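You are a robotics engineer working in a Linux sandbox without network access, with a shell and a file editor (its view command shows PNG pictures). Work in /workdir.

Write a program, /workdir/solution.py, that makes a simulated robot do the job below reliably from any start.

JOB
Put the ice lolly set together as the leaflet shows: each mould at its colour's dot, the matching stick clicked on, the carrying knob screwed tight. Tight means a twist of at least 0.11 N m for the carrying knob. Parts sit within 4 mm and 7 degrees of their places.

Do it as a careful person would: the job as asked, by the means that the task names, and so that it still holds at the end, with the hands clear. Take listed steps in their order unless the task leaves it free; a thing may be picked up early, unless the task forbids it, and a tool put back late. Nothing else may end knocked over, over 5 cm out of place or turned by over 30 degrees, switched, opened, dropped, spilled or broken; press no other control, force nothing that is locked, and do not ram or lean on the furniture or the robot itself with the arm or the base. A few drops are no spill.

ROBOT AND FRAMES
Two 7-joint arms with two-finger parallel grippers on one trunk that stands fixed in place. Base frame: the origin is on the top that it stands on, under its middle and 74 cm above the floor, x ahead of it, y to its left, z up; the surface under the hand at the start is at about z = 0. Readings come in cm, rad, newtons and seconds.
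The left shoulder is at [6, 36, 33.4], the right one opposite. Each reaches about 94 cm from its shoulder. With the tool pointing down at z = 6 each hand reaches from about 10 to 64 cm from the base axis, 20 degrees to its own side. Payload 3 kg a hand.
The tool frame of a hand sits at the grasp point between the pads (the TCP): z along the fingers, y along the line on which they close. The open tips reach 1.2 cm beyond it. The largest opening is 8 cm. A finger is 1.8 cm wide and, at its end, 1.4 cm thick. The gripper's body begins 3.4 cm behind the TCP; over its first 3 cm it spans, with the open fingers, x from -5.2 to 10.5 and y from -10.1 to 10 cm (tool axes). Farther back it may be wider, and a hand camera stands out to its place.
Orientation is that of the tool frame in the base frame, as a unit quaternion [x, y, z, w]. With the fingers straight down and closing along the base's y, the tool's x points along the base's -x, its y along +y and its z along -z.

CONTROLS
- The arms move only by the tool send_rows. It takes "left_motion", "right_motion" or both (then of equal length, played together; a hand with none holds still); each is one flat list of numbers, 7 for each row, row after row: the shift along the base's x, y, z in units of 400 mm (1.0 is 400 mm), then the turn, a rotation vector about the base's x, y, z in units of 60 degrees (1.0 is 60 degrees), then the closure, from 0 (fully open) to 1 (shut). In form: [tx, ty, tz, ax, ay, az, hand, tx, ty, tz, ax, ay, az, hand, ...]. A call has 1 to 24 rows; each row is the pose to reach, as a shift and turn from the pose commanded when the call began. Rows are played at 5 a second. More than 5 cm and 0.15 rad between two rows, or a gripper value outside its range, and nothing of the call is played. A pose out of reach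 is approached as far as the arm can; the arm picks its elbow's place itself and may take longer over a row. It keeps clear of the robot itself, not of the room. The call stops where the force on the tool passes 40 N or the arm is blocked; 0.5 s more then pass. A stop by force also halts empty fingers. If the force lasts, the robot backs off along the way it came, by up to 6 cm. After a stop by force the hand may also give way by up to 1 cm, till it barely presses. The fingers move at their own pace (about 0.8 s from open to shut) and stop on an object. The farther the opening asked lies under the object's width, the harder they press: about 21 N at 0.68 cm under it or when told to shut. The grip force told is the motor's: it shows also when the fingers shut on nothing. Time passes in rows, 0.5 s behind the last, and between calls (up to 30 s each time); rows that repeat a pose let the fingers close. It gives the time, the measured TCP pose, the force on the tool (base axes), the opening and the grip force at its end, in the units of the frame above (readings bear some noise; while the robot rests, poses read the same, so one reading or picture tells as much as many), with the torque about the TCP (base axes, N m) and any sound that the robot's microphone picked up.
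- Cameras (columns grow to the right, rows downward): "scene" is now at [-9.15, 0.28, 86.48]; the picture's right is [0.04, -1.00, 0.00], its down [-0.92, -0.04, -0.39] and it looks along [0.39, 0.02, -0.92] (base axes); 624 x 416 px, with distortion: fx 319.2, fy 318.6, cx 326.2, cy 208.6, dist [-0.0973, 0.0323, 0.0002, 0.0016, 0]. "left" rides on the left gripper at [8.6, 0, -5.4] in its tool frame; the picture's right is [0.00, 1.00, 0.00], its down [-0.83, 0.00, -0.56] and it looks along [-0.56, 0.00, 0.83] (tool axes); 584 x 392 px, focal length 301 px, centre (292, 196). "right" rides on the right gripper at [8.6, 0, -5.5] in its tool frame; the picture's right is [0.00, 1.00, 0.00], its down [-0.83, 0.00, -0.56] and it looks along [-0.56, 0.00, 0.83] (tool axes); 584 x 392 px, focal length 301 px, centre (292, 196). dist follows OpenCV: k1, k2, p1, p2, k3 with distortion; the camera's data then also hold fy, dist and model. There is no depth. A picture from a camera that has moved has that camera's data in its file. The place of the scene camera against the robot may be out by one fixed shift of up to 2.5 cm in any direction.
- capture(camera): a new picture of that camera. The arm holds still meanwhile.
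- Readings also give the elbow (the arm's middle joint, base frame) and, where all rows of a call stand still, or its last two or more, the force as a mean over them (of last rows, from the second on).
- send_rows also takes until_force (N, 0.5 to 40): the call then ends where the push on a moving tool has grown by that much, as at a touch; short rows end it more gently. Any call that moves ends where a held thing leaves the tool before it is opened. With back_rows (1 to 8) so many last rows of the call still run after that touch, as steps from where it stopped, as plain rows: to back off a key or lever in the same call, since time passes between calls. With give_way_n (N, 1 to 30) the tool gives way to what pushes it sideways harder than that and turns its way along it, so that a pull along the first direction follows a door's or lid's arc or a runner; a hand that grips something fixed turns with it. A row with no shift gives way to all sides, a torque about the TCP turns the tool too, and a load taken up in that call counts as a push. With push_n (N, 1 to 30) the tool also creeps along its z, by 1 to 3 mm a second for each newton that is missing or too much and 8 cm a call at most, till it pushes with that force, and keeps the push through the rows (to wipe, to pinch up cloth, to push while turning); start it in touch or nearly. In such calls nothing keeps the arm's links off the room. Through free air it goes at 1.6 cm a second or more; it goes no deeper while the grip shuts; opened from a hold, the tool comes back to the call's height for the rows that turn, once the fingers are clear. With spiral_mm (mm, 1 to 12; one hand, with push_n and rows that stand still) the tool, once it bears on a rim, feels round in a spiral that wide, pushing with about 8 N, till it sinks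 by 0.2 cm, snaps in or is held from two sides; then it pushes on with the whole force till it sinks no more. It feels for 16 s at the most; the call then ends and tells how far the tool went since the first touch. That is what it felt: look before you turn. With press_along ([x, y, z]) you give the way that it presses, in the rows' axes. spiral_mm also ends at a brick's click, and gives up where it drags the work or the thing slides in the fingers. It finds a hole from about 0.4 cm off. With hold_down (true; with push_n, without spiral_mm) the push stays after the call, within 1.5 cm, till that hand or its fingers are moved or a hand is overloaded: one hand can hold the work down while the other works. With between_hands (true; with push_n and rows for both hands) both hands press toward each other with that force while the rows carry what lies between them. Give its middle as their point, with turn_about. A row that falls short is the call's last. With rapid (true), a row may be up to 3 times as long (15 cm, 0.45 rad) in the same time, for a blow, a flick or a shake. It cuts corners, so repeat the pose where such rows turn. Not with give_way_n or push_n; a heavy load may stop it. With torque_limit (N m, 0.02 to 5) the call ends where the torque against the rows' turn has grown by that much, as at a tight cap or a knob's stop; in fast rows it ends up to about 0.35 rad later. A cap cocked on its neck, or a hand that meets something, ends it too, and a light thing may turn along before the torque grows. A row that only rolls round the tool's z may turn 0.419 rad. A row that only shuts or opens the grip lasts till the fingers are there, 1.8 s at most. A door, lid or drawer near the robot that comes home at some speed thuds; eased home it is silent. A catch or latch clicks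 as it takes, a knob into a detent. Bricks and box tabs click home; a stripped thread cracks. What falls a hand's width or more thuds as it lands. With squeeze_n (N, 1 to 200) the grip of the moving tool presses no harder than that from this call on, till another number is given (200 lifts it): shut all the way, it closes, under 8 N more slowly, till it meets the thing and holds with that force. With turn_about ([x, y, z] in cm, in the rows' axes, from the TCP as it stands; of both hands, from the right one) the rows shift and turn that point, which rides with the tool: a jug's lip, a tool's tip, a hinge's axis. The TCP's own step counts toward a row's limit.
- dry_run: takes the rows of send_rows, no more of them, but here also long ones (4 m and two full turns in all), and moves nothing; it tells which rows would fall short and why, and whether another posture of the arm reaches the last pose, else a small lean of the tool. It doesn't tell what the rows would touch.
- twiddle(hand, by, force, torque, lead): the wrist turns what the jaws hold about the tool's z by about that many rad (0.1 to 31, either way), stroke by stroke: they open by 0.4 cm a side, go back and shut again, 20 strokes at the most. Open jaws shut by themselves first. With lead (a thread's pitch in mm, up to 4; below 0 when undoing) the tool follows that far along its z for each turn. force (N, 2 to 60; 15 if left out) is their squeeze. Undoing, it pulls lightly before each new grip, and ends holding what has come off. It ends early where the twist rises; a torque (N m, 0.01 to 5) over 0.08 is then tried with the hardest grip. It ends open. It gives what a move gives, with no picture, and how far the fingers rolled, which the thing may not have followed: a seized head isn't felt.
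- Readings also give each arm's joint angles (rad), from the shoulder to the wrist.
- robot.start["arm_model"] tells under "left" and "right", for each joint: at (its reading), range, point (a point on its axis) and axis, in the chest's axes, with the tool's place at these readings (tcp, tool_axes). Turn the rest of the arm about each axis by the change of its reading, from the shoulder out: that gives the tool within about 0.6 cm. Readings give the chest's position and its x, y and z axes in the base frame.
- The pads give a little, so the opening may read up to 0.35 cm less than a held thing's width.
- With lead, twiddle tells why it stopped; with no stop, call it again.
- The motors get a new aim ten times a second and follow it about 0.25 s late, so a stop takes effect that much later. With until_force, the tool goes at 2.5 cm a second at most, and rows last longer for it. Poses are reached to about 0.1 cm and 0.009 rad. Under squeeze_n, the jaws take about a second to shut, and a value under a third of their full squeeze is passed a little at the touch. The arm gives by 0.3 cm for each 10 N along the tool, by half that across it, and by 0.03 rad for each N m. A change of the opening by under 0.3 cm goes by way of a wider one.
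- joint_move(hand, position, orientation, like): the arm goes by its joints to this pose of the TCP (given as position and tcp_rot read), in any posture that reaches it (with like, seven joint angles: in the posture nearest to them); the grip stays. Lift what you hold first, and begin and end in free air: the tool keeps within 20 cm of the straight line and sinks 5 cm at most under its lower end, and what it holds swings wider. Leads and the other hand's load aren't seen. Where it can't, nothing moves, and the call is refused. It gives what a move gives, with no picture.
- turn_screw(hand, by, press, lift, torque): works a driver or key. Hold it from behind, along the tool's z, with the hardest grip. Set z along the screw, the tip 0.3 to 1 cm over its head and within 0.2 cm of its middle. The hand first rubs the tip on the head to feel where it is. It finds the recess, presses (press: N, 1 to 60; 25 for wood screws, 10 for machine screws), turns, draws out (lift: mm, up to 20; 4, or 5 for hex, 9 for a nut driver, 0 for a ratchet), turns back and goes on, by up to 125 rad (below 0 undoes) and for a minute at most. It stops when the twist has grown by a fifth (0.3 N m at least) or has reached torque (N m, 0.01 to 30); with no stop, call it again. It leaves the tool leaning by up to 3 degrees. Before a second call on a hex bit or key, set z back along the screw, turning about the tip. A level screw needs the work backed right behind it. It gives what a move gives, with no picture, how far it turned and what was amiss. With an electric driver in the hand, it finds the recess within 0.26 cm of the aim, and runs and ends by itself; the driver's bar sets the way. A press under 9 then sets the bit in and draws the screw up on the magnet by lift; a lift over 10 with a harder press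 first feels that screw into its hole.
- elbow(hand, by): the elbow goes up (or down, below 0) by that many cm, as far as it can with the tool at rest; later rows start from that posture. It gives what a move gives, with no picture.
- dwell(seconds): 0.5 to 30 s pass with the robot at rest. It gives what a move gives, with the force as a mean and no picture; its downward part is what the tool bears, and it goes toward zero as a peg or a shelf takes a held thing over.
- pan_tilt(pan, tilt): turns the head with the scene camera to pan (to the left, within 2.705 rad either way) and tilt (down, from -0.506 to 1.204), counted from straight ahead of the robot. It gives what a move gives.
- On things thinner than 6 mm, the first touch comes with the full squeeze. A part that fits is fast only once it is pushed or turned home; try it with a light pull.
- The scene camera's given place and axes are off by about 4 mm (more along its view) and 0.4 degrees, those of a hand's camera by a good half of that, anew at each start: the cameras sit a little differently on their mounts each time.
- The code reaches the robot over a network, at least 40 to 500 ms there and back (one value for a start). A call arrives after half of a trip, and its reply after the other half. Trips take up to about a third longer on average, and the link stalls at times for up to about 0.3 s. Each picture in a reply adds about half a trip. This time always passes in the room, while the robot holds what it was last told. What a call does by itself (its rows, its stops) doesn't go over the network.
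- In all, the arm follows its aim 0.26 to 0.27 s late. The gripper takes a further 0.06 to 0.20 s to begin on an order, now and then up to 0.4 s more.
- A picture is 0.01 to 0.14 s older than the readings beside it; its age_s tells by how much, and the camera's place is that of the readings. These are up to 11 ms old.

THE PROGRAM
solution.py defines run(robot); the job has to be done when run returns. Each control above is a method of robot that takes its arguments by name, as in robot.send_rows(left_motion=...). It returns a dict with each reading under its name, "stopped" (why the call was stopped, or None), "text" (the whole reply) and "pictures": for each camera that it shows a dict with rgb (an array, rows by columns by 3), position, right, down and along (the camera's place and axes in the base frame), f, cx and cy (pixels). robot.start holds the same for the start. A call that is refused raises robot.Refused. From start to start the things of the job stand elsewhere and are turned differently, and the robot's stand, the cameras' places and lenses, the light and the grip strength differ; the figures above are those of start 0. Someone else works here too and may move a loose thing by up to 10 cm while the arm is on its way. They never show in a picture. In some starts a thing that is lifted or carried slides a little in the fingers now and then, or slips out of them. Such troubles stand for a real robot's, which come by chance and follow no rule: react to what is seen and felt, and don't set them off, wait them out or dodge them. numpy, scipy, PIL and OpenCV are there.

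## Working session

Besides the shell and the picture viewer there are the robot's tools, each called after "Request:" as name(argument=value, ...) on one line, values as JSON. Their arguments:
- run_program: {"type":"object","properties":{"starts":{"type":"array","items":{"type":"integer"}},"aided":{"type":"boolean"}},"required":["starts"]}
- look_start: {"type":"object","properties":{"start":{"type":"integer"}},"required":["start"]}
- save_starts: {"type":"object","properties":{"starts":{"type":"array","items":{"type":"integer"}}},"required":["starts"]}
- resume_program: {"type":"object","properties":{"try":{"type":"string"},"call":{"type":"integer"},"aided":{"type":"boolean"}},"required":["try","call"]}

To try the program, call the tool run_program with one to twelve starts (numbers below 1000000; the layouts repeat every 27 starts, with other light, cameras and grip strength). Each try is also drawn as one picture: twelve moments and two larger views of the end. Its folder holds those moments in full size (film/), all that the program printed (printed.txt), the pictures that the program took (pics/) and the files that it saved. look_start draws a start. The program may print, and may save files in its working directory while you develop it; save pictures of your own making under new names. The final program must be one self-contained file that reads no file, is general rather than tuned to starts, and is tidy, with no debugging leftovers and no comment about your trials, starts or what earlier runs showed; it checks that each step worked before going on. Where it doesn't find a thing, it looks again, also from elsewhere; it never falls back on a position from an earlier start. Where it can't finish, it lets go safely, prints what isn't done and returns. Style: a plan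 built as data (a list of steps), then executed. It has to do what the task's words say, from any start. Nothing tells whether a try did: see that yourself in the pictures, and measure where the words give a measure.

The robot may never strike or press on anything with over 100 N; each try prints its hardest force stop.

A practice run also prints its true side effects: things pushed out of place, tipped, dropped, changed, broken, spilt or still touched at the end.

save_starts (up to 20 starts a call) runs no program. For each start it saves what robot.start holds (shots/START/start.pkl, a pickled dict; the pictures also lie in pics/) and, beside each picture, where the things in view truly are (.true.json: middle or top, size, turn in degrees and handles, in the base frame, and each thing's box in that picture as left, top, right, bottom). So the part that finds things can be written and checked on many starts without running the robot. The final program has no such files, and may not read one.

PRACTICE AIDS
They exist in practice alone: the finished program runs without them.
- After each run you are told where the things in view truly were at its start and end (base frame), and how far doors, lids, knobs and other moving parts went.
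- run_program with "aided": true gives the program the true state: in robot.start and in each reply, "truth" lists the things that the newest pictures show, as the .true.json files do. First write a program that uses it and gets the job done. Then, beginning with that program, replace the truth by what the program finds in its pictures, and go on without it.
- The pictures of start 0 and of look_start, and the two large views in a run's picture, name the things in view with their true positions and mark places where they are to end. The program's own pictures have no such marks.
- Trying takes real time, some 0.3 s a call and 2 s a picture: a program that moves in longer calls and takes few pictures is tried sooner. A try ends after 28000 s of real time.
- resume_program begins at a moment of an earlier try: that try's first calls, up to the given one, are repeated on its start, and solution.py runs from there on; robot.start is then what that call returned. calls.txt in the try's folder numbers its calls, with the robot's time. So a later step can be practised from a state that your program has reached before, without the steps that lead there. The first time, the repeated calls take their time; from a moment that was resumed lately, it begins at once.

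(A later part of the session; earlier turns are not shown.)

```bash
cd /workdir; cat src/00_head.py src/10_geometry.py src/20_arm.py src/30_space.py
```

```text
"""Puts the ice lolly set together: six moulds, six sticks and the carrying knob."""

import contextlib
import functools
import itertools
from collections import namedtuple

import cv2
import numpy as np
from scipy import ndimage
from scipy.sparse.csgraph import dijkstra
from scipy.spatial.transform import Rotation
# ----------------------------------------------------------------------------
# Poses and solids.  Lengths are in cm; a pose is a 4 x 4 matrix, and most
# functions take whole stacks of them.
# ----------------------------------------------------------------------------

EX, EY, EZ = np.eye(3)


def unit(v):
    v = np.asarray(v, float)
    return v / np.maximum(np.linalg.norm(v, axis=-1, keepdims=True), 1e-9)


def length(v):
    return np.linalg.norm(v, axis=-1)


def pose(rotation=np.eye(3), position=(0, 0, 0)):
    shape = np.broadcast_shapes(np.shape(rotation)[:-2], np.shape(position)[:-1])
    T = np.zeros(shape + (4, 4))
    T[..., :3, :3], T[..., :3, 3], T[..., 3, 3] = rotation, position, 1
    return T


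def shift(*position):
    return pose(position=position if len(position) == 3 else position[0])


def turn(axis, angle):
    """The turn about coordinate axis 0, 1 or 2."""
    i, j = (axis + 1) % 3, (axis + 2) % 3
    T = np.zeros(np.shape(angle) + (4, 4))
    T[..., axis, axis] = T[..., 3, 3] = 1
    T[..., i, i] = T[..., j, j] = np.cos(angle)
    T[..., j, i] = np.sin(angle)
    T[..., i, j] = -T[..., j, i]
    return T


def flat_pose(x, y, yaw, z=0.0):
    return shift(np.stack(np.broadcast_arrays(x, y, z), -1)) @ turn(2, yaw)


def inverse(T):
    back = np.swapaxes(T[..., :3, :3], -1, -2)
    return pose(back, -(back @ T[..., :3, 3:])[..., 0])


def apply(T, points):
    """Points (n, 3) moved by poses (..., 4, 4) give (..., n, 3)."""
    return np.asarray(points, float) @ np.swapaxes(T[..., :3, :3], -1, -2) + T[..., None, :3, 3]


def rotation_of(vector):
    vector = np.asarray(vector, float)
    return Rotation.from_rotvec(vector.reshape(-1, 3)).as_matrix().reshape(vector.shape + (3,))


def difference(A, B):
    """Shift and rotation vector, in the outer frame, that lead from A to B."""
    R = B[..., :3, :3] @ np.swapaxes(A[..., :3, :3], -1, -2)
    spin = Rotation.from_matrix(R.reshape(-1, 3, 3)).as_rotvec().reshape(R.shape[:-1])
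    return np.concatenate([B[..., :3, 3] - A[..., :3, 3], spin], -1)


def nudged(T, step):
    """The opposite of difference: T shifted and turned about its own origin."""
    step = np.asarray(step, float)
    return pose(rotation_of(step[..., 3:]) @ T[..., :3, :3], T[..., :3, 3] + step[..., :3])


def apart(A, B):
    """Distance and angle between two poses."""
    step = difference(A, B)
    return length(step[..., :3]), length(step[..., 3:])


def frame_along(z, x_hint):
    z = unit(z)
    y = unit(np.cross(z, np.asarray(x_hint) + [1e-4, 2e-4, 3e-4]))
    return pose(np.stack([np.cross(y, z), y, z], -1))


def sphere_points(count):
    k = np.arange(count) + 0.5
    z, angle = 1 - 2 * k / count, k * np.pi * (3 - 5 ** 0.5)
    return np.stack([np.sqrt(1 - z * z) * np.cos(angle), np.sqrt(1 - z * z) * np.sin(angle), z], -1)


CORNERS = np.array(list(itertools.product((-1, 1), repeat=3)), float)


class Boxes:
    """A set of boxes: poses (..., n, 4, 4) and half sizes (n, 3)."""

    def __init__(self, T=np.zeros((0, 4, 4)), half=np.zeros((0, 3))):
        self.T, self.half = T, half

    @staticmethod
    def spanning(*spans):
        """From (x0, x1, y0, y1, z0, z1) for each box."""
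        spans = np.array(spans, float).reshape(-1, 3, 2)
        return Boxes(shift(spans.mean(-1)), np.abs(spans[..., 1] - spans[..., 0]) / 2)

    def __len__(self):
        return len(self.half)

    def __add__(self, other):
        return Boxes(np.concatenate([self.T, other.T]), np.concatenate([self.half, other.half]))

    def __getitem__(self, which):
        return Boxes(self.T[which], self.half[which])

    def at(self, T):
        return Boxes(T[..., None, :, :] @ self.T, self.half)

    def grown(self, by):
        return Boxes(self.T, self.half + by)

    def corners(self):
        return apply(self.T, CORNERS * self.half[:, None])

    def local(self, points):
        """Points (..., 3) in the frame of every box: (..., n, 3)."""
        back = inverse(self.T)
        flat = points.reshape(-1, 3) @ back[:, :3, :3].reshape(-1, 3).T + back[:, :3, 3].ravel()
        return flat.reshape(points.shape[:-1] + (len(self), 3))

    def distances(self, points):
        """Signed distance of points (..., 3) to every box: (..., n)."""
        d = np.abs(self.local(points)) - self.half
        deepest = np.maximum(np.maximum(d[..., 0], d[..., 1]), d[..., 2])
        np.maximum(d, 0, out=d)
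        return np.sqrt(np.einsum("...i,...i", d, d)) + np.minimum(deepest, 0)

    def near(self, point, reach):
        return self[self.distances(np.asarray(point, float)) < reach]

    def hides(self, eye, points):
        """Whether a box lies on the line of sight to each point."""
        start = self.local(eye)
        ray = self.local(points) - start + 1e-9
        a, b = (-self.half - start) / ray, (self.half - start) / ray
        enter, leave = np.minimum(a, b).max(-1), np.maximum(a, b).min(-1)
        return ((enter < leave) & (enter < 1) & (leave > 0)).any(-1)

    def gap(self, moving, enough=3.0):
        """Lower bound of the distance to each of a stack of box sets; below 0 they overlap."""
        if not len(self) or not len(moving):
            return np.full(moving.T.shape[:-3], 99.0)
        gaps = self.distances(moving.T[..., :3, 3]) - length(moving.half)[:, None]
        close = np.nonzero(gaps < enough)
        M = inverse(self.T)[close[-1]] @ moving.T[close[:-1]]
        a, b = self.half[close[-1]], moving.half[close[-2]]
        R, t = M[:, :3, :3], M[:, :3, 3]
        size = np.abs(R)
        best = np.maximum(np.abs(t) - a - np.einsum("nij,nj->ni", size, b),
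                          np.abs(np.einsum("nij,ni->nj", R, t)) - b - np.einsum("nij,ni->nj", size, a))
        one, two = [1, 2, 0], [2, 0, 1]
        across = (np.abs(t[:, two, None] * R[:, one] - t[:, one, None] * R[:, two])
                  - a[:, one, None] * size[:, two] - a[:, two, None] * size[:, one]
                  - b[:, None, one] * size[:, :, two] - b[:, None, two] * size[:, :, one])
        sine = np.sqrt(np.maximum(1 - R * R, 1e-9))
        across = np.where(sine > 0.05, across / sine, -99)
        gaps[close] = np.maximum(np.maximum(best.max(-1), across.max((-1, -2))), gaps[close])
        return gaps.min((-1, -2))


def joined(sets):
    return sum(sets, Boxes())


def column(radius, low, high, count=4):
    """Boxes that together make an upright prism with twice that many sides."""
    half = radius * np.tan(np.pi / 2 / count)
    side = Boxes.spanning((-radius, radius, -half, half, low, high))
    return joined(side.at(turn(2, k * np.pi / count)) for k in range(count))
# ----------------------------------------------------------------------------
# The arms: kinematics and shape.
# ----------------------------------------------------------------------------

HANDS = ("left", "right")
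WIDEST = 8.0

# From each joint to the next, with the arm stretched upward; the last ends at the TCP.
LINKS = np.array([[0, 0, 0], [0, 0, 0], [0, 0, 0], [8.25, 0, 31.6], [-8.25, 0, 38.4],
                  [0, 0, 0], [-8.8, 0, 20.7]])

# Balls that fill the right arm (link, x, y, z, radius); the left is its mirror image.
ARM_BALLS = np.array([
    [0, 0, 0, -29, 6.8], [0, 0, 0, -23, 6.4], [0, 0, 0, -17, 6.0], [0, 0, -1.5, -11, 6.0],
    [0, 0, -5, -5.5, 5.8], [0, 0, -7.3, 0, 5.9], [0, 0, 0, 0, 6.0], [0, 0, 7.3, 0, 5.9],
    [1, 0, 5, 5.5, 5.8], [1, 0, 1.5, 11, 6.0], [1, 0, 0, 17, 6.0],
    [2, 0, 0, 22, 5.9], [2, 3, -2.5, 26.5, 5.7],
    [3, 0, -5.8, 0, 5.6], [3, 0, 0, 0, 5.6], [3, 0, 5.8, 0, 5.6], [3, -5, 2.5, 5, 5.6],
    [3, -8.25, 0, 10, 5.8], [4, 0, 0, -23, 5.6],
    [4, 0, 4.5, -18.5, 4.6], [4, 0, 7.5, -14, 3.8], [4, 0, 8.5, -10, 3.9], [4, 0, 8.8, -5.5, 4.2],
    [4, 0, 8.2, 0, 5.1], [4, 0, 3, 0, 5.0], [5, 0, 0, 0, 4.8], [5, -4.5, 0, 0, 4.7],
    [5, -8.8, 0, -5, 4.5], [5, -8.8, 0, 0, 4.6], [5, -8.8, 0, 4, 4.6]])
BALL_LINK = ARM_BALLS[:, 0].astype(int)
BALL_RADIUS = ARM_BALLS[:, 4]
ROOT_BALLS, INNER_BALLS = slice(0, 10), slice(0, 23)
MOVING_BALLS, FAR_BALLS = slice(4, None), slice(22, None)

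GRIPPER_BODY = Boxes.spanning(
    (-2.05, 2.05, -10.2, 10.2, -11.6, -3.4), (-5.2, -2, -1.6, 1.6, -7.9, -4.1),
    (7.4, 11.2, -1.4, 1.4, -8.2, -4.5), (2, 8, -0.7, 0.7, -9.9, -6.8),
    (-3.2, 3.2, -2.6, 2.6, -11, -9.2), (-4.4, 4.4, -2.4, 2.4, -16, -10.8),
    (-3.5, 3.5, -3.8, 3.8, -16, -10.8), (-2.2, 2.2, -9.2, 9.2, -15, -11.2))
SHUT_GRIPPER = GRIPPER_BODY + Boxes.spanning(*[
    (-width, width, side * inner, side * outer, low, high) for side in (-1, 1)
    for width, inner, outer, low, high in ((0.9, 0, 1.45, -0.9, 1.2), (1.0, 0.8, 2.1, -2.0, -0.9),
                                           (1.05, 0.8, 2.7, -3.4, -2.0))])
FINGER_SIDES = np.outer([0] * len(GRIPPER_BODY) + [-1] * 3 + [1] * 3, EY)


def gripper(opening):
    return Boxes(shift(np.multiply.outer(opening, FINGER_SIDES / 2)) @ SHUT_GRIPPER.T, SHUT_GRIPPER.half)


def backed(tool, by):
    """The tool drawn back along its fingers."""
    return tool @ shift(0, 0, -by)


def raised(T, by):
    return shift(0, 0, by) @ T


FOOT = Boxes.spanning((-15.5, 3, -9.8, 9.8, 0, 2), (-15.5, 0, -7.5, 7.5, 0, 12), (0, 7.3, -5.5, 5.5, 0, 3))
FARTHEST_BACK = -0.95


class Arm:
    """Geometry of one arm.  Joint values are as the robot reads them.

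    The robot does not let the gripper's body into the guarded space around either arm's foot.
    """

    def __init__(self, model, chest):
        self.shoulder = np.array(model["point"][0]) + chest
        self.mirror = np.sign(model["axis"][0][2])
        self.signs = np.where(np.arange(7) % 2, 1, self.mirror)
        self.low, self.high = np.array(model["range"]).T
        self.ball_places = ARM_BALLS[:, 1:4] * [1, self.mirror, 1]
        self.low[1] = FARTHEST_BACK
        self.foot = FOOT.at(shift(self.shoulder * [1, 1, 0]))
        self.guarded = joined((FOOT.grown(2.0) + column(10, 0, 15.3, 6)).at(shift(self.shoulder * [1, side, 0]))
                              for side in (1, -1))

    def frames(self, q):
        angles = np.asarray(q) * self.signs
        T, frames = shift(self.shoulder), []
        for i in range(7):
            step = turn(1 if i % 2 else 2, angles[..., i])
            step[..., :3, 3] = LINKS[i]
            T = T @ step
            frames.append(T)
        return np.stack(frames, -3)

    def tool(self, q):
        return self.frames(q)[..., 6, :, :]

    def balls(self, frames):
        F = frames[..., BALL_LINK, :3, :]
        return np.einsum("...ij,...j->...i", F[..., :3], self.ball_places) + F[..., 3]

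    def slack(self, q):
        """How far the joints are from their ends, and the elbow from folding or stretching."""
        ends = np.minimum(q - self.low, self.high - q).min(-1)
        folded = self.high[3] - q[..., 3] - 0.1 * np.sin(q[..., 4]) ** 2
        return np.minimum(ends, np.minimum(folded, q[..., 3] - 0.62))

    def postures(self, tools, margin=0.1):
        """Joint values that reach each pose, one for every few degrees of the last joint.

        Returns the postures and the number of the pose that each belongs to.
        """
        rolls = np.arange(self.low[6] + margin, self.high[6] - margin, 0.11) * self.mirror
        index, q7 = (a.ravel() for a in np.meshgrid(np.arange(len(tools)), rolls, indexing="ij"))
        R6 = tools[index, :3, :3] @ turn(2, -q7)[:, :3, :3]
        wrist = tools[index, :3, 3] - R6 @ LINKS[6] - self.shoulder
        upper, fore = length(LINKS[3]), length(LINKS[4])
        cosine = (length(wrist) ** 2 - upper ** 2 - fore ** 2) / (2 * upper * fore)
        q4 = np.arccos(np.clip(cosine, -1, 1)) + np.arccos(LINKS[3] @ LINKS[4] / (upper * fore))
        in_forearm = turn(1, -q4)[:, :3, :3] @ LINKS[3] + LINKS[4]
        in_hand = np.einsum("nji,nj->ni", R6, wrist)
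        ratio = in_forearm[:, 2] / np.hypot(in_hand[:, 0], in_hand[:, 2])
        keep = (cosine < 1) & (q4 < self.high[3]) & (np.abs(ratio) < 1)
        index, q7, q4, R6, in_forearm, in_hand, ratio = (
            a[keep] for a in (index, q7, q4, R6, in_forearm, in_hand, ratio))
        found = []
        for bend in (1, -1):
            q6 = bend * np.arccos(ratio) - np.arctan2(in_hand[:, 0], in_hand[:, 2])
            ahead = np.cos(q6) * in_hand[:, 0] + np.sin(q6) * in_hand[:, 2]
            q5 = np.arctan2(0, in_forearm[:, 0]) - np.arctan2(in_hand[:, 1], ahead)
            R3 = R6 @ (turn(1, -q6) @ turn(2, -q5) @ turn(1, -q4))[:, :3, :3]
            for s in (1, -1):
                found.append(np.stack([np.arctan2(s * R3[:, 1, 2], s * R3[:, 0, 2]),
                                       s * np.arccos(np.clip(R3[:, 2, 2], -1, 1)),
                                       np.arctan2(s * R3[:, 2, 1], -s * R3[:, 2, 0]),
                                       q4, q5, q6, q7], -1))
        q = (np.concatenate(found) * self.signs - self.low) % (2 * np.pi) + self.low
        keep = (self.slack(q) > margin) & (np.abs(q[:, [0, 2]]).max(-1) < 2.2)
        return q[keep], np.tile(index, 4)[keep]

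    def follow(self, q, goal, rounds=5):
        """The postures nearest to q that reach the goals, and whether they do."""
        q = np.array(q, float)
        weight = np.array([1, 1, 1, 30, 30, 30.0])
        for _ in range(rounds):
            F = self.frames(q)
            axes = np.where((np.arange(7) % 2)[:, None], F[..., :3, 1], F[..., :3, 2]) * self.signs[:, None]
            J = np.concatenate([np.cross(axes, F[..., 6:, :3, 3] - F[..., :3, 3]), axes], -1) * weight
            error = difference(F[..., 6, :, :], goal) * weight
            step = (J @ np.linalg.solve(np.swapaxes(J, -1, -2) @ J + 0.5 * np.eye(6), error[..., None]))[..., 0]
            q += step * np.minimum(1, 0.5 / (np.abs(step).max(-1, keepdims=True) + 1e-9))
        distance, angle = apart(self.tool(q), goal)
        return q, (distance < 0.1) & (angle < 0.01)

    def awkwardness(self, q):
        """Low for an upright elbow, a plain wrist and joints far from their ends."""
        return (0.25 * q[..., 2] ** 2 + 0.06 * q[..., 4] ** 2
                + 6 * np.maximum(0.25 - self.slack(q), 0) + 0.5 * np.maximum(0.2 - np.abs(q[..., 5]), 0))
# ----------------------------------------------------------------------------
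# Finding a way.
# ----------------------------------------------------------------------------

TRAVEL_MARGIN = 2.0
ELBOW_PLAY = 1.0


class Space:
    """What one arm, with the boxes that its tool carries, has to keep clear of."""

    def __init__(self, arm, carried, solids, balls=np.zeros((0, 3))):
        self.arm, self.carried, self.solids, self.balls = arm, carried, solids, balls

    def clearance(self, q):
        """The least distance for each posture; distances to the arm itself count double."""
        frames = self.arm.frames(q)
        tool, balls = frames[:, 6], self.arm.balls(frames)
        moving, radius = balls[:, MOVING_BALLS], BALL_RADIUS[MOVING_BALLS, None]
        own = [self.arm.foot.gap(self.carried.at(tool)), self.arm.guarded.gap(GRIPPER_BODY.at(tool), 1.0),
               length(balls[:, FAR_BALLS, None] - balls[:, None, ROOT_BALLS])
               - BALL_RADIUS[FAR_BALLS, None] - BALL_RADIUS[ROOT_BALLS],
               self.carried.distances(apply(inverse(tool), balls[:, INNER_BALLS]))
               - BALL_RADIUS[INNER_BALLS, None]]
        gaps = [self.solids.distances(moving) - radius - ELBOW_PLAY,
                self.solids.gap(self.carried.at(tool))] + [2 * gap for gap in own]
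        if len(self.balls):
            others = BALL_RADIUS[:len(self.balls)]
            gaps += [length(moving[:, :, None] - self.balls) - radius - others - ELBOW_PLAY,
                     self.carried.distances(apply(inverse(tool), self.balls)) - others[:, None]]
        return np.min([gap.reshape(len(q), -1).min(1) for gap in gaps], 0)

    def between(self, a, b):
        """Postures on the straight way from a to b, about 2 cm apart."""
        tools = self.arm.frames(np.linspace(a, b, 5))
        distance, angle = apart(tools[:-1], tools[1:])
        return np.linspace(a, b, 3 + int((distance + 11 * angle).sum(0).max() / 2))

    def retreats(self, q):
        """Postures like q with the tool lifted or drawn back."""
        tool = self.arm.tool(q)
        goals = [raised(backed(tool, back), up) for up, back in ((0, 5), (6, 0), (0, 12), (14, 0), (26, 0))]
        return self.arm.follow(np.tile(q, (len(goals), 1)), np.array(goals), rounds=4)[0]

    def route(self, start, goal, dice, margin, barred):
        """Postures to go through, each on a straight way from the one before, or None.

        It keeps that margin where it can, and keeps away from the barred postures.
        """
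        ends = np.array([start, goal])
        at_ends, end_tools = self.clearance(ends), self.arm.tool(ends)

        def free(q, growth):
            distance, angle = apart(self.arm.tool(q)[:, None], end_tools)
            needed = (at_ends - 0.15 + growth * (distance + 5 * angle)).min(1)
            near_barred = [np.abs(q - other).max(1) < min(0.35, 0.7 * np.abs(other - ends).max(1).min())
                           for other in barred]
            return ((self.clearance(q) > np.minimum(needed, margin))
                    & (self.arm.slack(q) > min(0.05, self.arm.slack(ends).min() - 0.02))
                    & ~np.any(near_barred, 0))

        if free(self.between(start, goal), 0.2).all():
            return [goal]
        ups = np.concatenate([self.retreats(q) for q in (start, goal, ends.mean(0))])
        for count, growth in ((0, 0.2), (60, 0.1)):
            a, b = (ups[dice.integers(len(ups), size=count)] for _ in range(2))
            nodes = np.concatenate([ups, a + (b - a) * dice.random((count, 1)) + 0.3 * dice.normal(size=(count, 7))])
            way = self.shortest(np.concatenate([ends, nodes[free(nodes, growth)]]), lambda q: free(q, growth).all())
            if way is not None:
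                return way
        for growth in (0.05, 0.0):
            way = self.explore(ends, lambda q: free(q, growth), dice)
            if way is not None:
                nodes = np.concatenate([ends, way, ups])
                return self.shortest(nodes, lambda q: free(q, growth).all()) or list(way) + [goal]
        return None

    def explore(self, ends, free, dice, tries=400):
        """Grows a tree of postures from each end till the two meet; gives the postures on that way."""
        trees = [[end[None]] for end in ends]

        def grow(tree, target):
            branch = tree[length(np.array([branch[-1] for branch in tree]) - target).argmin()]
            steps = self.between(branch[-1], target)
            blocked = np.flatnonzero(~free(steps))
            if not len(blocked) or blocked[0] > 2:
                tree.append(np.vstack([branch, steps[blocked[0] - 2] if len(blocked) else target]))
            return tree[-1][-1], not len(blocked)

        for k in range(tries):
            tree, other = trees[k % 2], trees[1 - k % 2]
            size, around = len(tree), tree[dice.integers(len(tree))][-1]
            tip = grow(tree, around + dice.uniform(0.1, 0.7) * dice.normal(size=7))[0]
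            if len(tree) > size and grow(other, tip)[1]:
                return np.concatenate([trees[0][-1][1:], trees[1][-1][-2:0:-1]])
        return None

    def shortest(self, nodes, passes, tries=150):
        """The shortest way from the first node to the second; only promising legs are tested."""
        cost = np.abs(nodes[:, None] - nodes).max(-1) + 0.3 * length(nodes[:, None] - nodes) + 0.7
        passed = set()
        for _ in range(tries):
            before = dijkstra(cost, indices=0, return_predecessors=True)[1]
            if before[1] < 0:
                return None
            way = [1]
            while way[0]:
                way.insert(0, before[way[0]])
            for i, j in zip(way, way[1:]):
                if (i, j) not in passed and not passes(self.between(nodes[i], nodes[j])):
                    cost[i, j] = cost[j, i] = np.inf
                    break
                passed.add((i, j))
            else:
                return list(nodes[way[1:]])
        return None

    def legs(self, a, b):
        """The straight way from a to b, cut into legs on which the tool strays little."""
        path = self.arm.tool(np.linspace(a, b, 15))[:, :3, 3]
        stray = length(path - np.linspace(path[0], path[-1], 15)).max()
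        sink = min(path[0, 2], path[-1, 2]) - path[:, 2].min()
        if stray < 15 and sink < 3 and np.abs(b - a).max() < 2.6:
            return [b]
        return self.legs(a, (a + b) / 2) + self.legs((a + b) / 2, b)

    def reach(self, paths):
        """For each path of tool poses: the best posture to end it in, and what that costs."""
        best, costs = np.zeros((len(paths), 7)), np.full(len(paths), np.inf)
        if not len(paths):
            return best, costs
        q, index = self.arm.postures(paths[:, 0])
        order = np.lexsort((self.arm.awkwardness(q), index))
        rank = np.arange(len(order)) - np.searchsorted(index[order], index[order])
        chosen = order[np.isin(rank, (0, 2, 5, 9, 14, 21))]
        q, index, cost = q[chosen], index[chosen], np.zeros(len(chosen))
        for step in range(paths.shape[1]):
            if len(q):
                q, reached = self.arm.follow(q, paths[index, step], rounds=4 if step else 0)
                gap = self.clearance(q)
                cost = np.maximum(cost, self.arm.awkwardness(q) + 0.5 * np.maximum(2 - gap, 0))
                good = reached & (gap > 0.3) & (self.arm.slack(q) > 0.07)
                q, index, cost = q[good], index[good], cost[good]
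        order = np.argsort(-cost)
        best[index[order]], costs[index[order]] = q[order], cost[order]
        return best, costs

    def cheapest(self, q, cost):
        """The number of the cheapest posture with room around it, or None."""
        order = np.argsort(cost)[:3000]
        for first in range(0, len(order), 150):
            free = self.clearance(q[order[first:first + 150]]) > TRAVEL_MARGIN
            if free.any():
                return order[first + free.argmax()]
        return None
```

```bash
cd /workdir; cat src/40_things.py src/45_vision.py
```

```text
# ----------------------------------------------------------------------------
# The things of the job.  Each has its z along its upright axis and its x along
# its longer side.
# ----------------------------------------------------------------------------

def rounded(width, depth, radius, z):
    """The outline of a rectangle with round corners."""
    angle = np.pi / 2 * (np.arange(4)[:, None] + np.linspace(0, 1, 4))
    corner = np.array([[1, 1], [-1, 1], [-1, -1], [1, -1]]) * [width / 2 - radius, depth / 2 - radius]
    xy = corner[:, None] + radius * np.stack([np.cos(angle), np.sin(angle)], -1)
    return np.column_stack([xy.reshape(-1, 2), np.full(16, z)])


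def slab(width, depth, radius, low, high):
    return np.concatenate([rounded(width, depth, radius, z) for z in (low, high)])


def ring(radius, z, count=12):
    angle = 2 * np.pi * np.arange(count) / count
    return np.column_stack([radius * np.cos(angle), radius * np.sin(angle), np.full(count, z)])


def rod(radius, low, high):
    return np.concatenate([ring(radius, low), ring(radius, high)])


def tongue(width, thickness, root, tip):
    """A flat bar along z with a round end."""
    angle, out = np.linspace(0, np.pi, 7), np.sign(tip - root) * width / 2
    side = [(width / 2 * np.cos(a), tip - out + out * np.sin(a)) for a in angle]
    side += [(-width / 2, root), (width / 2, root)]
    return np.array([(x, y, z) for x, z in side for y in (-thickness / 2, thickness / 2)])


class Shape:
    """Convex pieces, each given by its corners, and boxes that enclose them.

    The heights are those of its middle where it stands upright: on the table or in a holder.
    A hole is the outline of an opening that faces up.
    """

    def __init__(self, *pieces, boxes=None, heights=(), is_round=False, is_hole=False):
        self.pieces, self.heights, self.is_round, self.is_hole = pieces, heights, is_round, is_hole
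        self.points = np.concatenate(pieces)
        self.boxes = boxes or Boxes.spanning(*[np.stack([p.min(0), p.max(0)], -1) for p in pieces])


COLOURS = ("red", "orange", "yellow", "green", "blue", "purple")

MOULD = Shape(np.concatenate([rounded(3.95, 1.95, 0.45, -4.0), rounded(4.6, 2.6, 0.5, 4.0)]),
              boxes=Boxes.spanning((-2.3, 2.3, -1.3, 1.3, 0, 4), (-2.12, 2.12, -1.12, 1.12, -4, 0)),
              heights=(4.0, 4.5, 6.2))
MOUTH = Shape(rounded(4.28, 2.3, 0.42, 4.0), is_hole=True)
STICK = Shape(tongue(1.2, 0.3, 0.3, -4.7), slab(3.8, 1.8, 0.3, 0.3, 0.9),
              slab(5.4, 3.2, 0.8, 0.9, 1.3), tongue(2.2, 1.2, 1.3, 4.7), heights=(4.7, 5.9, 7.6))
KNOB = Shape(rod(0.75, -5.15, -3.55), rod(0.6, -3.55, 3.45), rod(1.57, 3.45, 5.15),
             heights=(5.15, 5.65, 7.35, 11.0), is_round=True)
TOPS = {MOULD: MOUTH, STICK: STICK, KNOB: Shape(KNOB.pieces[-1])}

RACK_TOP, STUD_TOP, STAND_TOP, BLOCK_TOP = 5.14, 6.3, 6.8, 2.2
RACK = Shape(slab(22.6, 13.6, 0, 0, RACK_TOP), slab(0.7, 0.7, 0, RACK_TOP, STUD_TOP))
RACK_SLOTS = {colour: np.array([7.2 * (k % 3 - 1), 3.4 if k < 3 else -3.4, 0]) for k, colour in enumerate(COLOURS)}
RACK_DOTS = {colour: np.array([x, np.sign(y) * 5.75, RACK_TOP]) for colour, (x, y, _) in RACK_SLOTS.items()}
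DOTS = {colour: Shape(ring(0.755, 0, 24) + dot) for colour, dot in RACK_DOTS.items()}

# The drying stand is a bridge: a plate on two walls.
STAND = Shape(slab(25, 17, 0, 0, STAND_TOP),
              boxes=Boxes.spanning((-12.5, 12.5, -8.5, 8.5, 6.1, STAND_TOP),
                                   (-12.5, -11.8, -8.5, 8.5, 0, 6.1), (11.8, 12.5, -8.5, 8.5, 0, 6.1)))
ABOVE_STAND = Boxes.spanning((-13.7, 13.7, -9.7, 9.7, 6.1, 20))

# The leaflet stands like a tent; its printed side faces its -y.
LEAFLET_FOOT, LEAFLET_TOP = np.array([0, -9.65, 0]), np.array([0, 3.75, 26.5])
LEAFLET = Shape(
    np.array([edge + [x, 0, 0] for edge in (LEAFLET_FOOT, LEAFLET_TOP) for x in (-21, 21)]),
    boxes=(Boxes.spanning((-21, 21, 0, 0.6, 0, 29.7)).at(shift(LEAFLET_FOOT) @ turn(0, -0.468))
           + Boxes.spanning((-21, 21, -4, 9.65, 0, 9), (-21, 21, 0, 8, 9, 19), (-21, 21, 3, 6, 19, 26.5))))


class Thing:
    """Something on the table.  Its pose is None while it is in a hand or its place is not known."""

    def __init__(self, name, shape, colour="white"):
        self.name, self.shape, self.colour = name, shape, colour
        self.pose = None

    def solids(self):
        return Boxes() if self.pose is None else self.shape.boxes.at(self.pose)


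class Part(Thing):
    """A thing that belongs on the rack, at seat in the rack's frame."""

    def __init__(self, name, shape, colour, seat):
        super().__init__(name, shape, colour)
        self.seat, self.is_set, self.is_tight, self.was_pressed = seat, False, False, False
        self.match, self.views, self.failed_grips = 0.0, [], []
        self.tracked_as = "pale" if colour == "white" else colour

    def forget(self):
        self.pose, self.match, self.views, self.is_set = None, 0.0, [], False

    def lies(self):
        return self.pose is not None and self.pose[2, 2] < 0.85

    def top(self):
        """The outline that shows best while it stands in a holder."""
        return [(TOPS[self.shape], self.tracked_as)]

    def outlines(self, colour=None):
        shapes = (MOULD, MOUTH) if self.shape is MOULD else (self.shape,)
        return [(shape, colour or self.tracked_as) for shape in shapes]
# ----------------------------------------------------------------------------
# Pictures, and fitting shapes to them.
# ----------------------------------------------------------------------------

# Hue, its tolerance (degrees) and the saturation from which a colour counts.
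HUES = {"red": (0, 11, 0.36), "orange": (24, 11, 0.57), "yellow": (50, 13, 0.55),
        "green": (128, 28, 0.26), "blue": (220, 18, 0.37), "purple": (266, 24, 0.22)}
WOOD_TINT = np.array([1.11, 1.0, 0.80])

PICTURE_DOWN = np.array([-0.8264, 0, -0.5631])
CAMERA_MOUNT = pose(np.stack([EY, PICTURE_DOWN, np.cross(EY, PICTURE_DOWN)], -1), (8.56, 0, -5.47))
MOUNT_SPREAD = np.array([0.13, 0.13, 0.27, 0.003, 0.003, 0.003])


def ramp(value, zero, one):
    return np.clip((value - zero) / (one - zero), 0, 1)


class Lens:
    """What has been learnt about one camera: how it sits on its mount, and its colour cast."""

    def __init__(self):
        self.offset = np.eye(4)
        self.gains = np.ones(3, np.float32)

    def balance(self, views):
        wood = np.concatenate([view.rgb[view.map("wood") > 0.5][::20] for view in views])
        if len(wood) > 100:
            self.gains = np.clip(WOOD_TINT / np.median((wood + 1) / (wood[:, 1:2] + 1), 0), 0.85, 1.15).astype(np.float32)
        for view in views:
            view.maps.clear()


class View:
    """A picture, with the parts of the robot that may be in it.

    The picture's own data and the tool's reading both tell where the camera is; they are averaged.
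    """

    def __init__(self, picture, tool, lens, robot):
        self.rgb = np.asarray(picture["rgb"], np.float32)
        self.given = pose(np.array([picture[k] for k in ("right", "down", "along")]).T, picture["position"])
        gap = difference(self.given, tool @ CAMERA_MOUNT)
        if length(gap[:3]) < 0.3:
            self.given = nudged(self.given, gap / 2)
        self.focus, self.centre = picture["f"], np.array([picture["cx"], picture["cy"]]) - 0.5
        self.lens, self.robot = lens, robot[robot.distances(self.given[:3, 3]) > 1.0]
        self.maps = {}

    def pose(self):
        return self.given @ self.lens.offset

    def eye(self):
        return self.pose()[:3, 3]

    def project(self, points):
        """Pixel of each point, and its depth."""
        camera = self.pose()
        local = (points - camera[:3, 3]) @ camera[:3, :3]
        return self.centre + self.focus * local[..., :2] / np.maximum(local[..., 2:], 0.1), local[..., 2]

    def on_plane(self, pixels, z):
        camera = self.pose()
        rays = np.column_stack([(pixels - self.centre) / self.focus, np.ones(len(pixels))]) @ camera[:3, :3].T
        return camera[:3, 3] + rays * ((z - camera[2, 3]) / np.minimum(rays[:, 2], -1e-3))[:, None]

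    def frames(self, pixels, border=3):
        return ((pixels > border) & (pixels < np.array(self.rgb.shape[1::-1]) - 1 - border)).all(-1)

    def shows(self, points, solids=Boxes()):
        pixels, depth = self.project(points)
        shown = self.frames(pixels) & (depth > 1)
        shown[shown] = ~(self.robot + solids).hides(self.eye(), points[shown])
        return shown

    def unmasked(self):
        """1 where the robot is not in the picture."""
        if "unmasked" not in self.maps:
            mask = np.ones(self.rgb.shape[:2], np.float32)
            for pixels, depth in zip(*self.project(self.robot.corners())):
                if (depth > 1.5).sum() > 3:
                    cv2.fillConvexPoly(mask, cv2.convexHull(pixels[depth > 1.5].astype(np.int32)), 0)
            self.maps["unmasked"] = mask
        return self.maps["unmasked"]

    def covered(self, solids):
        """1 where something stands before the table's top."""
        rows, columns = np.mgrid[2:self.rgb.shape[0]:4, 2:self.rgb.shape[1]:4]
        hidden = solids.hides(self.eye(), self.on_plane(np.column_stack([columns.ravel(), rows.ravel()]), 0.1))
        return cv2.resize(cv2.dilate(np.float32(hidden.reshape(rows.shape)), np.ones((3, 3))), self.rgb.shape[1::-1])

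    def specks(self, colour):
        """Like map, without the patches that are too large for a part."""
        if (colour, "specks") not in self.maps:
            sure = self.map(colour)
            size = int(6.5 * self.focus / max(self.eye()[2] - 9, 12) / 4) | 1
            large = cv2.morphologyEx(cv2.resize(sure, None, fx=0.25, fy=0.25, interpolation=cv2.INTER_AREA),
                                     cv2.MORPH_OPEN, cv2.getStructuringElement(cv2.MORPH_ELLIPSE, (size, size)))
            large = cv2.resize(cv2.dilate(large, np.ones((3, 3))), sure.shape[::-1])
            self.maps[colour, "specks"] = sure * ramp(large, 0.6, 0.2)
        return self.maps[colour, "specks"]

    def map(self, colour):
        """From 0 to 1 for each pixel: how surely it has that colour ("any" is any of the six)."""
        if "hsv" not in self.maps:
            self.maps["hsv"] = cv2.cvtColor(cv2.GaussianBlur(self.rgb, (0, 0), 0.5) * self.lens.gains,
                                            cv2.COLOR_RGB2HSV)
        if colour not in self.maps:
            hue, saturation, value = cv2.split(self.maps["hsv"])
            saturation = saturation * value / (value + 3)
            warmth = saturation * np.cos(np.radians(hue - 38))
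            if colour in HUES:
                middle, tolerance, least = HUES[colour]
                off = np.abs((hue - middle + 180) % 360 - 180)
                sure = ramp(off, tolerance + 4, tolerance - 3) * ramp(saturation, least - 0.08, least + 0.08)
            elif colour == "wood":
                sure = ramp(warmth, 0.13, 0.22) * ramp(saturation, 0.6, 0.5) * ramp(np.abs(hue - 39), 22, 15)
            elif colour == "paper":
                sure = ramp(saturation, 0.23, 0.13) * ramp(value, 40, 60)
            elif colour in ("white", "pale"):
                sure = ramp(warmth, 0.14, 0.04) * ramp(saturation, 0.36, 0.28) * ramp(value, 45, 70)
            else:
                sure = np.max([self.map(other) for other in COLOURS], 0)
            self.maps[colour] = sure.astype(np.float32)
        return self.maps[colour]


def sample(image, pixels):
    flat = np.float32(pixels).reshape(-1, 2)
    padded = np.resize(flat, (len(flat) // 512 + 1, 512, 2))
    values = cv2.remap(image, padded, None, cv2.INTER_LINEAR, borderMode=cv2.BORDER_REPLICATE)
    return values.reshape((-1,) + image.shape[2:])[:len(flat)].reshape(pixels.shape[:-1] + image.shape[2:])


def silhouette(view, shape, T):
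    """Points of a shape that lie on its outline in a picture, with the outward direction there."""
    hulls = []
    for piece in shape.pieces:
        pixels, depth = view.project(apply(T, piece))
        if depth.min() > 1:
            order = cv2.convexHull(np.float32(pixels), returnPoints=False).ravel()
            edge = pixels[np.roll(order, -1)] - pixels[order]
            hulls.append((piece[order], pixels[order], unit(edge[:, ::-1] * [1, -1]), length(edge)))
    spacing = max(2.0, sum(hull[3].sum() for hull in hulls) / 150)
    points, normals = [np.zeros((0, 3))], [np.zeros((0, 2))]
    for corners, pixels, outward, sides in hulls:
        ends = np.cumsum(sides)
        along = np.arange(spacing / 2, ends[-1], spacing)
        side = np.searchsorted(ends, along)
        share = (1 - (ends[side] - along) / sides[side])[:, None]
        at = corners[side] * (1 - share) + np.roll(corners, -1, 0)[side] * share
        beside = view.project(apply(T, at))[0] + 1.5 * outward[side]
        free = np.full(len(at), not shape.is_hole or unit(view.eye() - T[:3, 3]) @ T[:3, 2] > 0.4)
        for _, others, their_outward, _ in hulls:
            if others is not pixels:
                free &= (beside @ their_outward.T - (others * their_outward).sum(1)).max(1) > 0.5
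        points.append(at[free])
        normals.append(outward[side][free])
    return np.concatenate(points), np.concatenate(normals)


class Edges:
    """Where the outline of a shape really runs in one picture, looked for near where it should."""

    def __init__(self, view, shape, colour, T, solids, reach):
        points, normals = silhouette(view, shape, T)
        places = apply(T, points)
        pixels, depth = view.project(places)
        across = (normals @ view.pose()[:3, :2].T) * depth[:, None] / view.focus
        lifted = places + 0.3 * unit(view.eye() - places)
        shown = view.shows(lifted + 2 * across, solids) & view.shows(lifted - across, solids)
        self.view, self.points, self.normals = view, points[shown], normals[shown]
        self.pixels, self.weights, self.contrast = pixels[shown], np.zeros(0), np.zeros(0)
        if shown.any():
            scale = 2 * view.focus / np.median(depth)
            self.trace(colour, shape.is_hole, int(np.clip(reach * scale, 4, 50)), int(np.clip(0.4 * scale, 6, 24)))

    def trace(self, colour, is_hole, half, gloss):
        """Searches half steps of half a pixel to each side.  Gloss may pale so many steps of a rim.

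        A pale thing is a white one that may be seen against other white, by its shading alone.
        """
        steps = np.arange(-half - gloss, half + gloss + 1) / 2
        lines = self.pixels[:, None] + steps[:, None] * self.normals[:, None]
        sure, rgb = sample(self.view.map(colour), lines), np.sqrt(sample(self.view.rgb, lines) + 8)

        def moved(values, by):
            return values[..., gloss + by:values.shape[-1] - gloss + by]

        inside = np.max([moved(sure, -by) * (1 if by < 6 else 0.8) for by in range(2, gloss + 1, 2)], 0)
        light = np.log(rgb ** 2 @ [0.3, 0.59, 0.11])
        if is_hole:
            step = np.maximum(inside, moved(sure, 3)) * ramp(moved(light, 2) - moved(light, -3), 0, 0.25)
            slope = np.maximum(moved(light, 1) - moved(light, -1), 0)
        else:
            step = np.maximum(inside - (moved(sure, 4) + moved(sure, 6)) / 2, 0)
            if colour == "pale":
                step = np.maximum(step, 0.8 * inside * ramp(np.abs(moved(light, 2) - moved(light, -2)), 0.02, 0.12))
            change = moved(rgb.transpose(2, 0, 1), 1) - moved(rgb.transpose(2, 0, 1), -1)
            slope = np.linalg.norm(change - 0.6 * change.mean(0), axis=0)
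        steps = moved(steps, 0)
        fit = np.sqrt(step) * slope * np.exp(-0.5 * (steps / (0.45 * half)) ** 2)
        rows, best = np.arange(len(fit)), fit.argmax(1)
        window = np.clip(best[:, None] + np.arange(-3, 4), 0, 2 * half)
        peak = slope[rows[:, None], window]
        peak = np.maximum(peak - 0.5 * peak.max(1, keepdims=True), 0) + 1e-9
        offset = (peak * steps[window]).sum(1) / peak.sum(1)
        self.pixels = self.pixels + offset[:, None] * self.normals
        self.weights, self.contrast = step[rows, best], step[:, half]

    def misses(self, T):
        """By how many pixels the outline misses each edge."""
        return ((self.view.project(apply(T, self.points))[0] - self.pixels) * self.normals).sum(-1)


def settle(misses, weights, spread, prior, softness):
    """One robust step for parameters that are zero now; prior is where they are expected."""
    steps = np.vstack([np.zeros(len(spread)), 1e-4 * np.eye(len(spread))])
    values = misses(steps)
    now, slopes = values[0], (values[1:] - values[0]).T / 1e-4
    step = np.zeros(len(spread))
    for _ in range(3):
        trust = 0.5 * weights / (1 + ((now + slopes @ step) / softness) ** 2) / softness ** 2
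        information = slopes.T @ (trust[:, None] * slopes) + np.diag(spread ** -2.0)
        step = np.linalg.solve(information, prior / spread ** 2 - slopes.T @ (trust * now))
    return step


ANY_POSE = np.array([3, 3, 3, 0.6, 0.6, 0.6])
UPRIGHT = np.array([3, 3, 1, 0.004, 0.004, 0.6])
ON_TABLE = np.array([3, 3, 1e-3, 1e-4, 1e-4, 0.3])


def fit(views, outlines, T, solids, spread=ANY_POSE, reaches=(1.0, 0.7, 0.5, 0.3, 0.2, 0.15), frame=np.eye(4)):
    """The pose near T at which coloured outlines match the pictures best, and those edges.

    The pose may vary by about spread, in shifts and turns along the axes of frame.
    """
    expected, axes = T, np.kron(np.eye(2), frame[:3, :3])
    edges = []
    for reach in reaches:
        edges = [Edges(view, shape, colour, T, solids, reach) for view in views for shape, colour in outlines]
        edges = [found for found in edges if len(found.points)]
        if not edges:
            break
        step = settle(lambda steps: np.hstack([found.misses(nudged(T, steps @ axes.T)) for found in edges]),
                      np.concatenate([found.weights for found in edges]), spread,
                      difference(T, expected) @ axes, max(0.6, 4 * reach))
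        T = nudged(T, axes @ step)
    return T, edges


def match(edges):
    """From 0 to 1: how much of an outline is really there.  A few points alone count for little."""
    contrast = np.concatenate([np.zeros(0)] + [found.contrast for found in edges])
    return contrast.sum() / (len(contrast) + 25)
```

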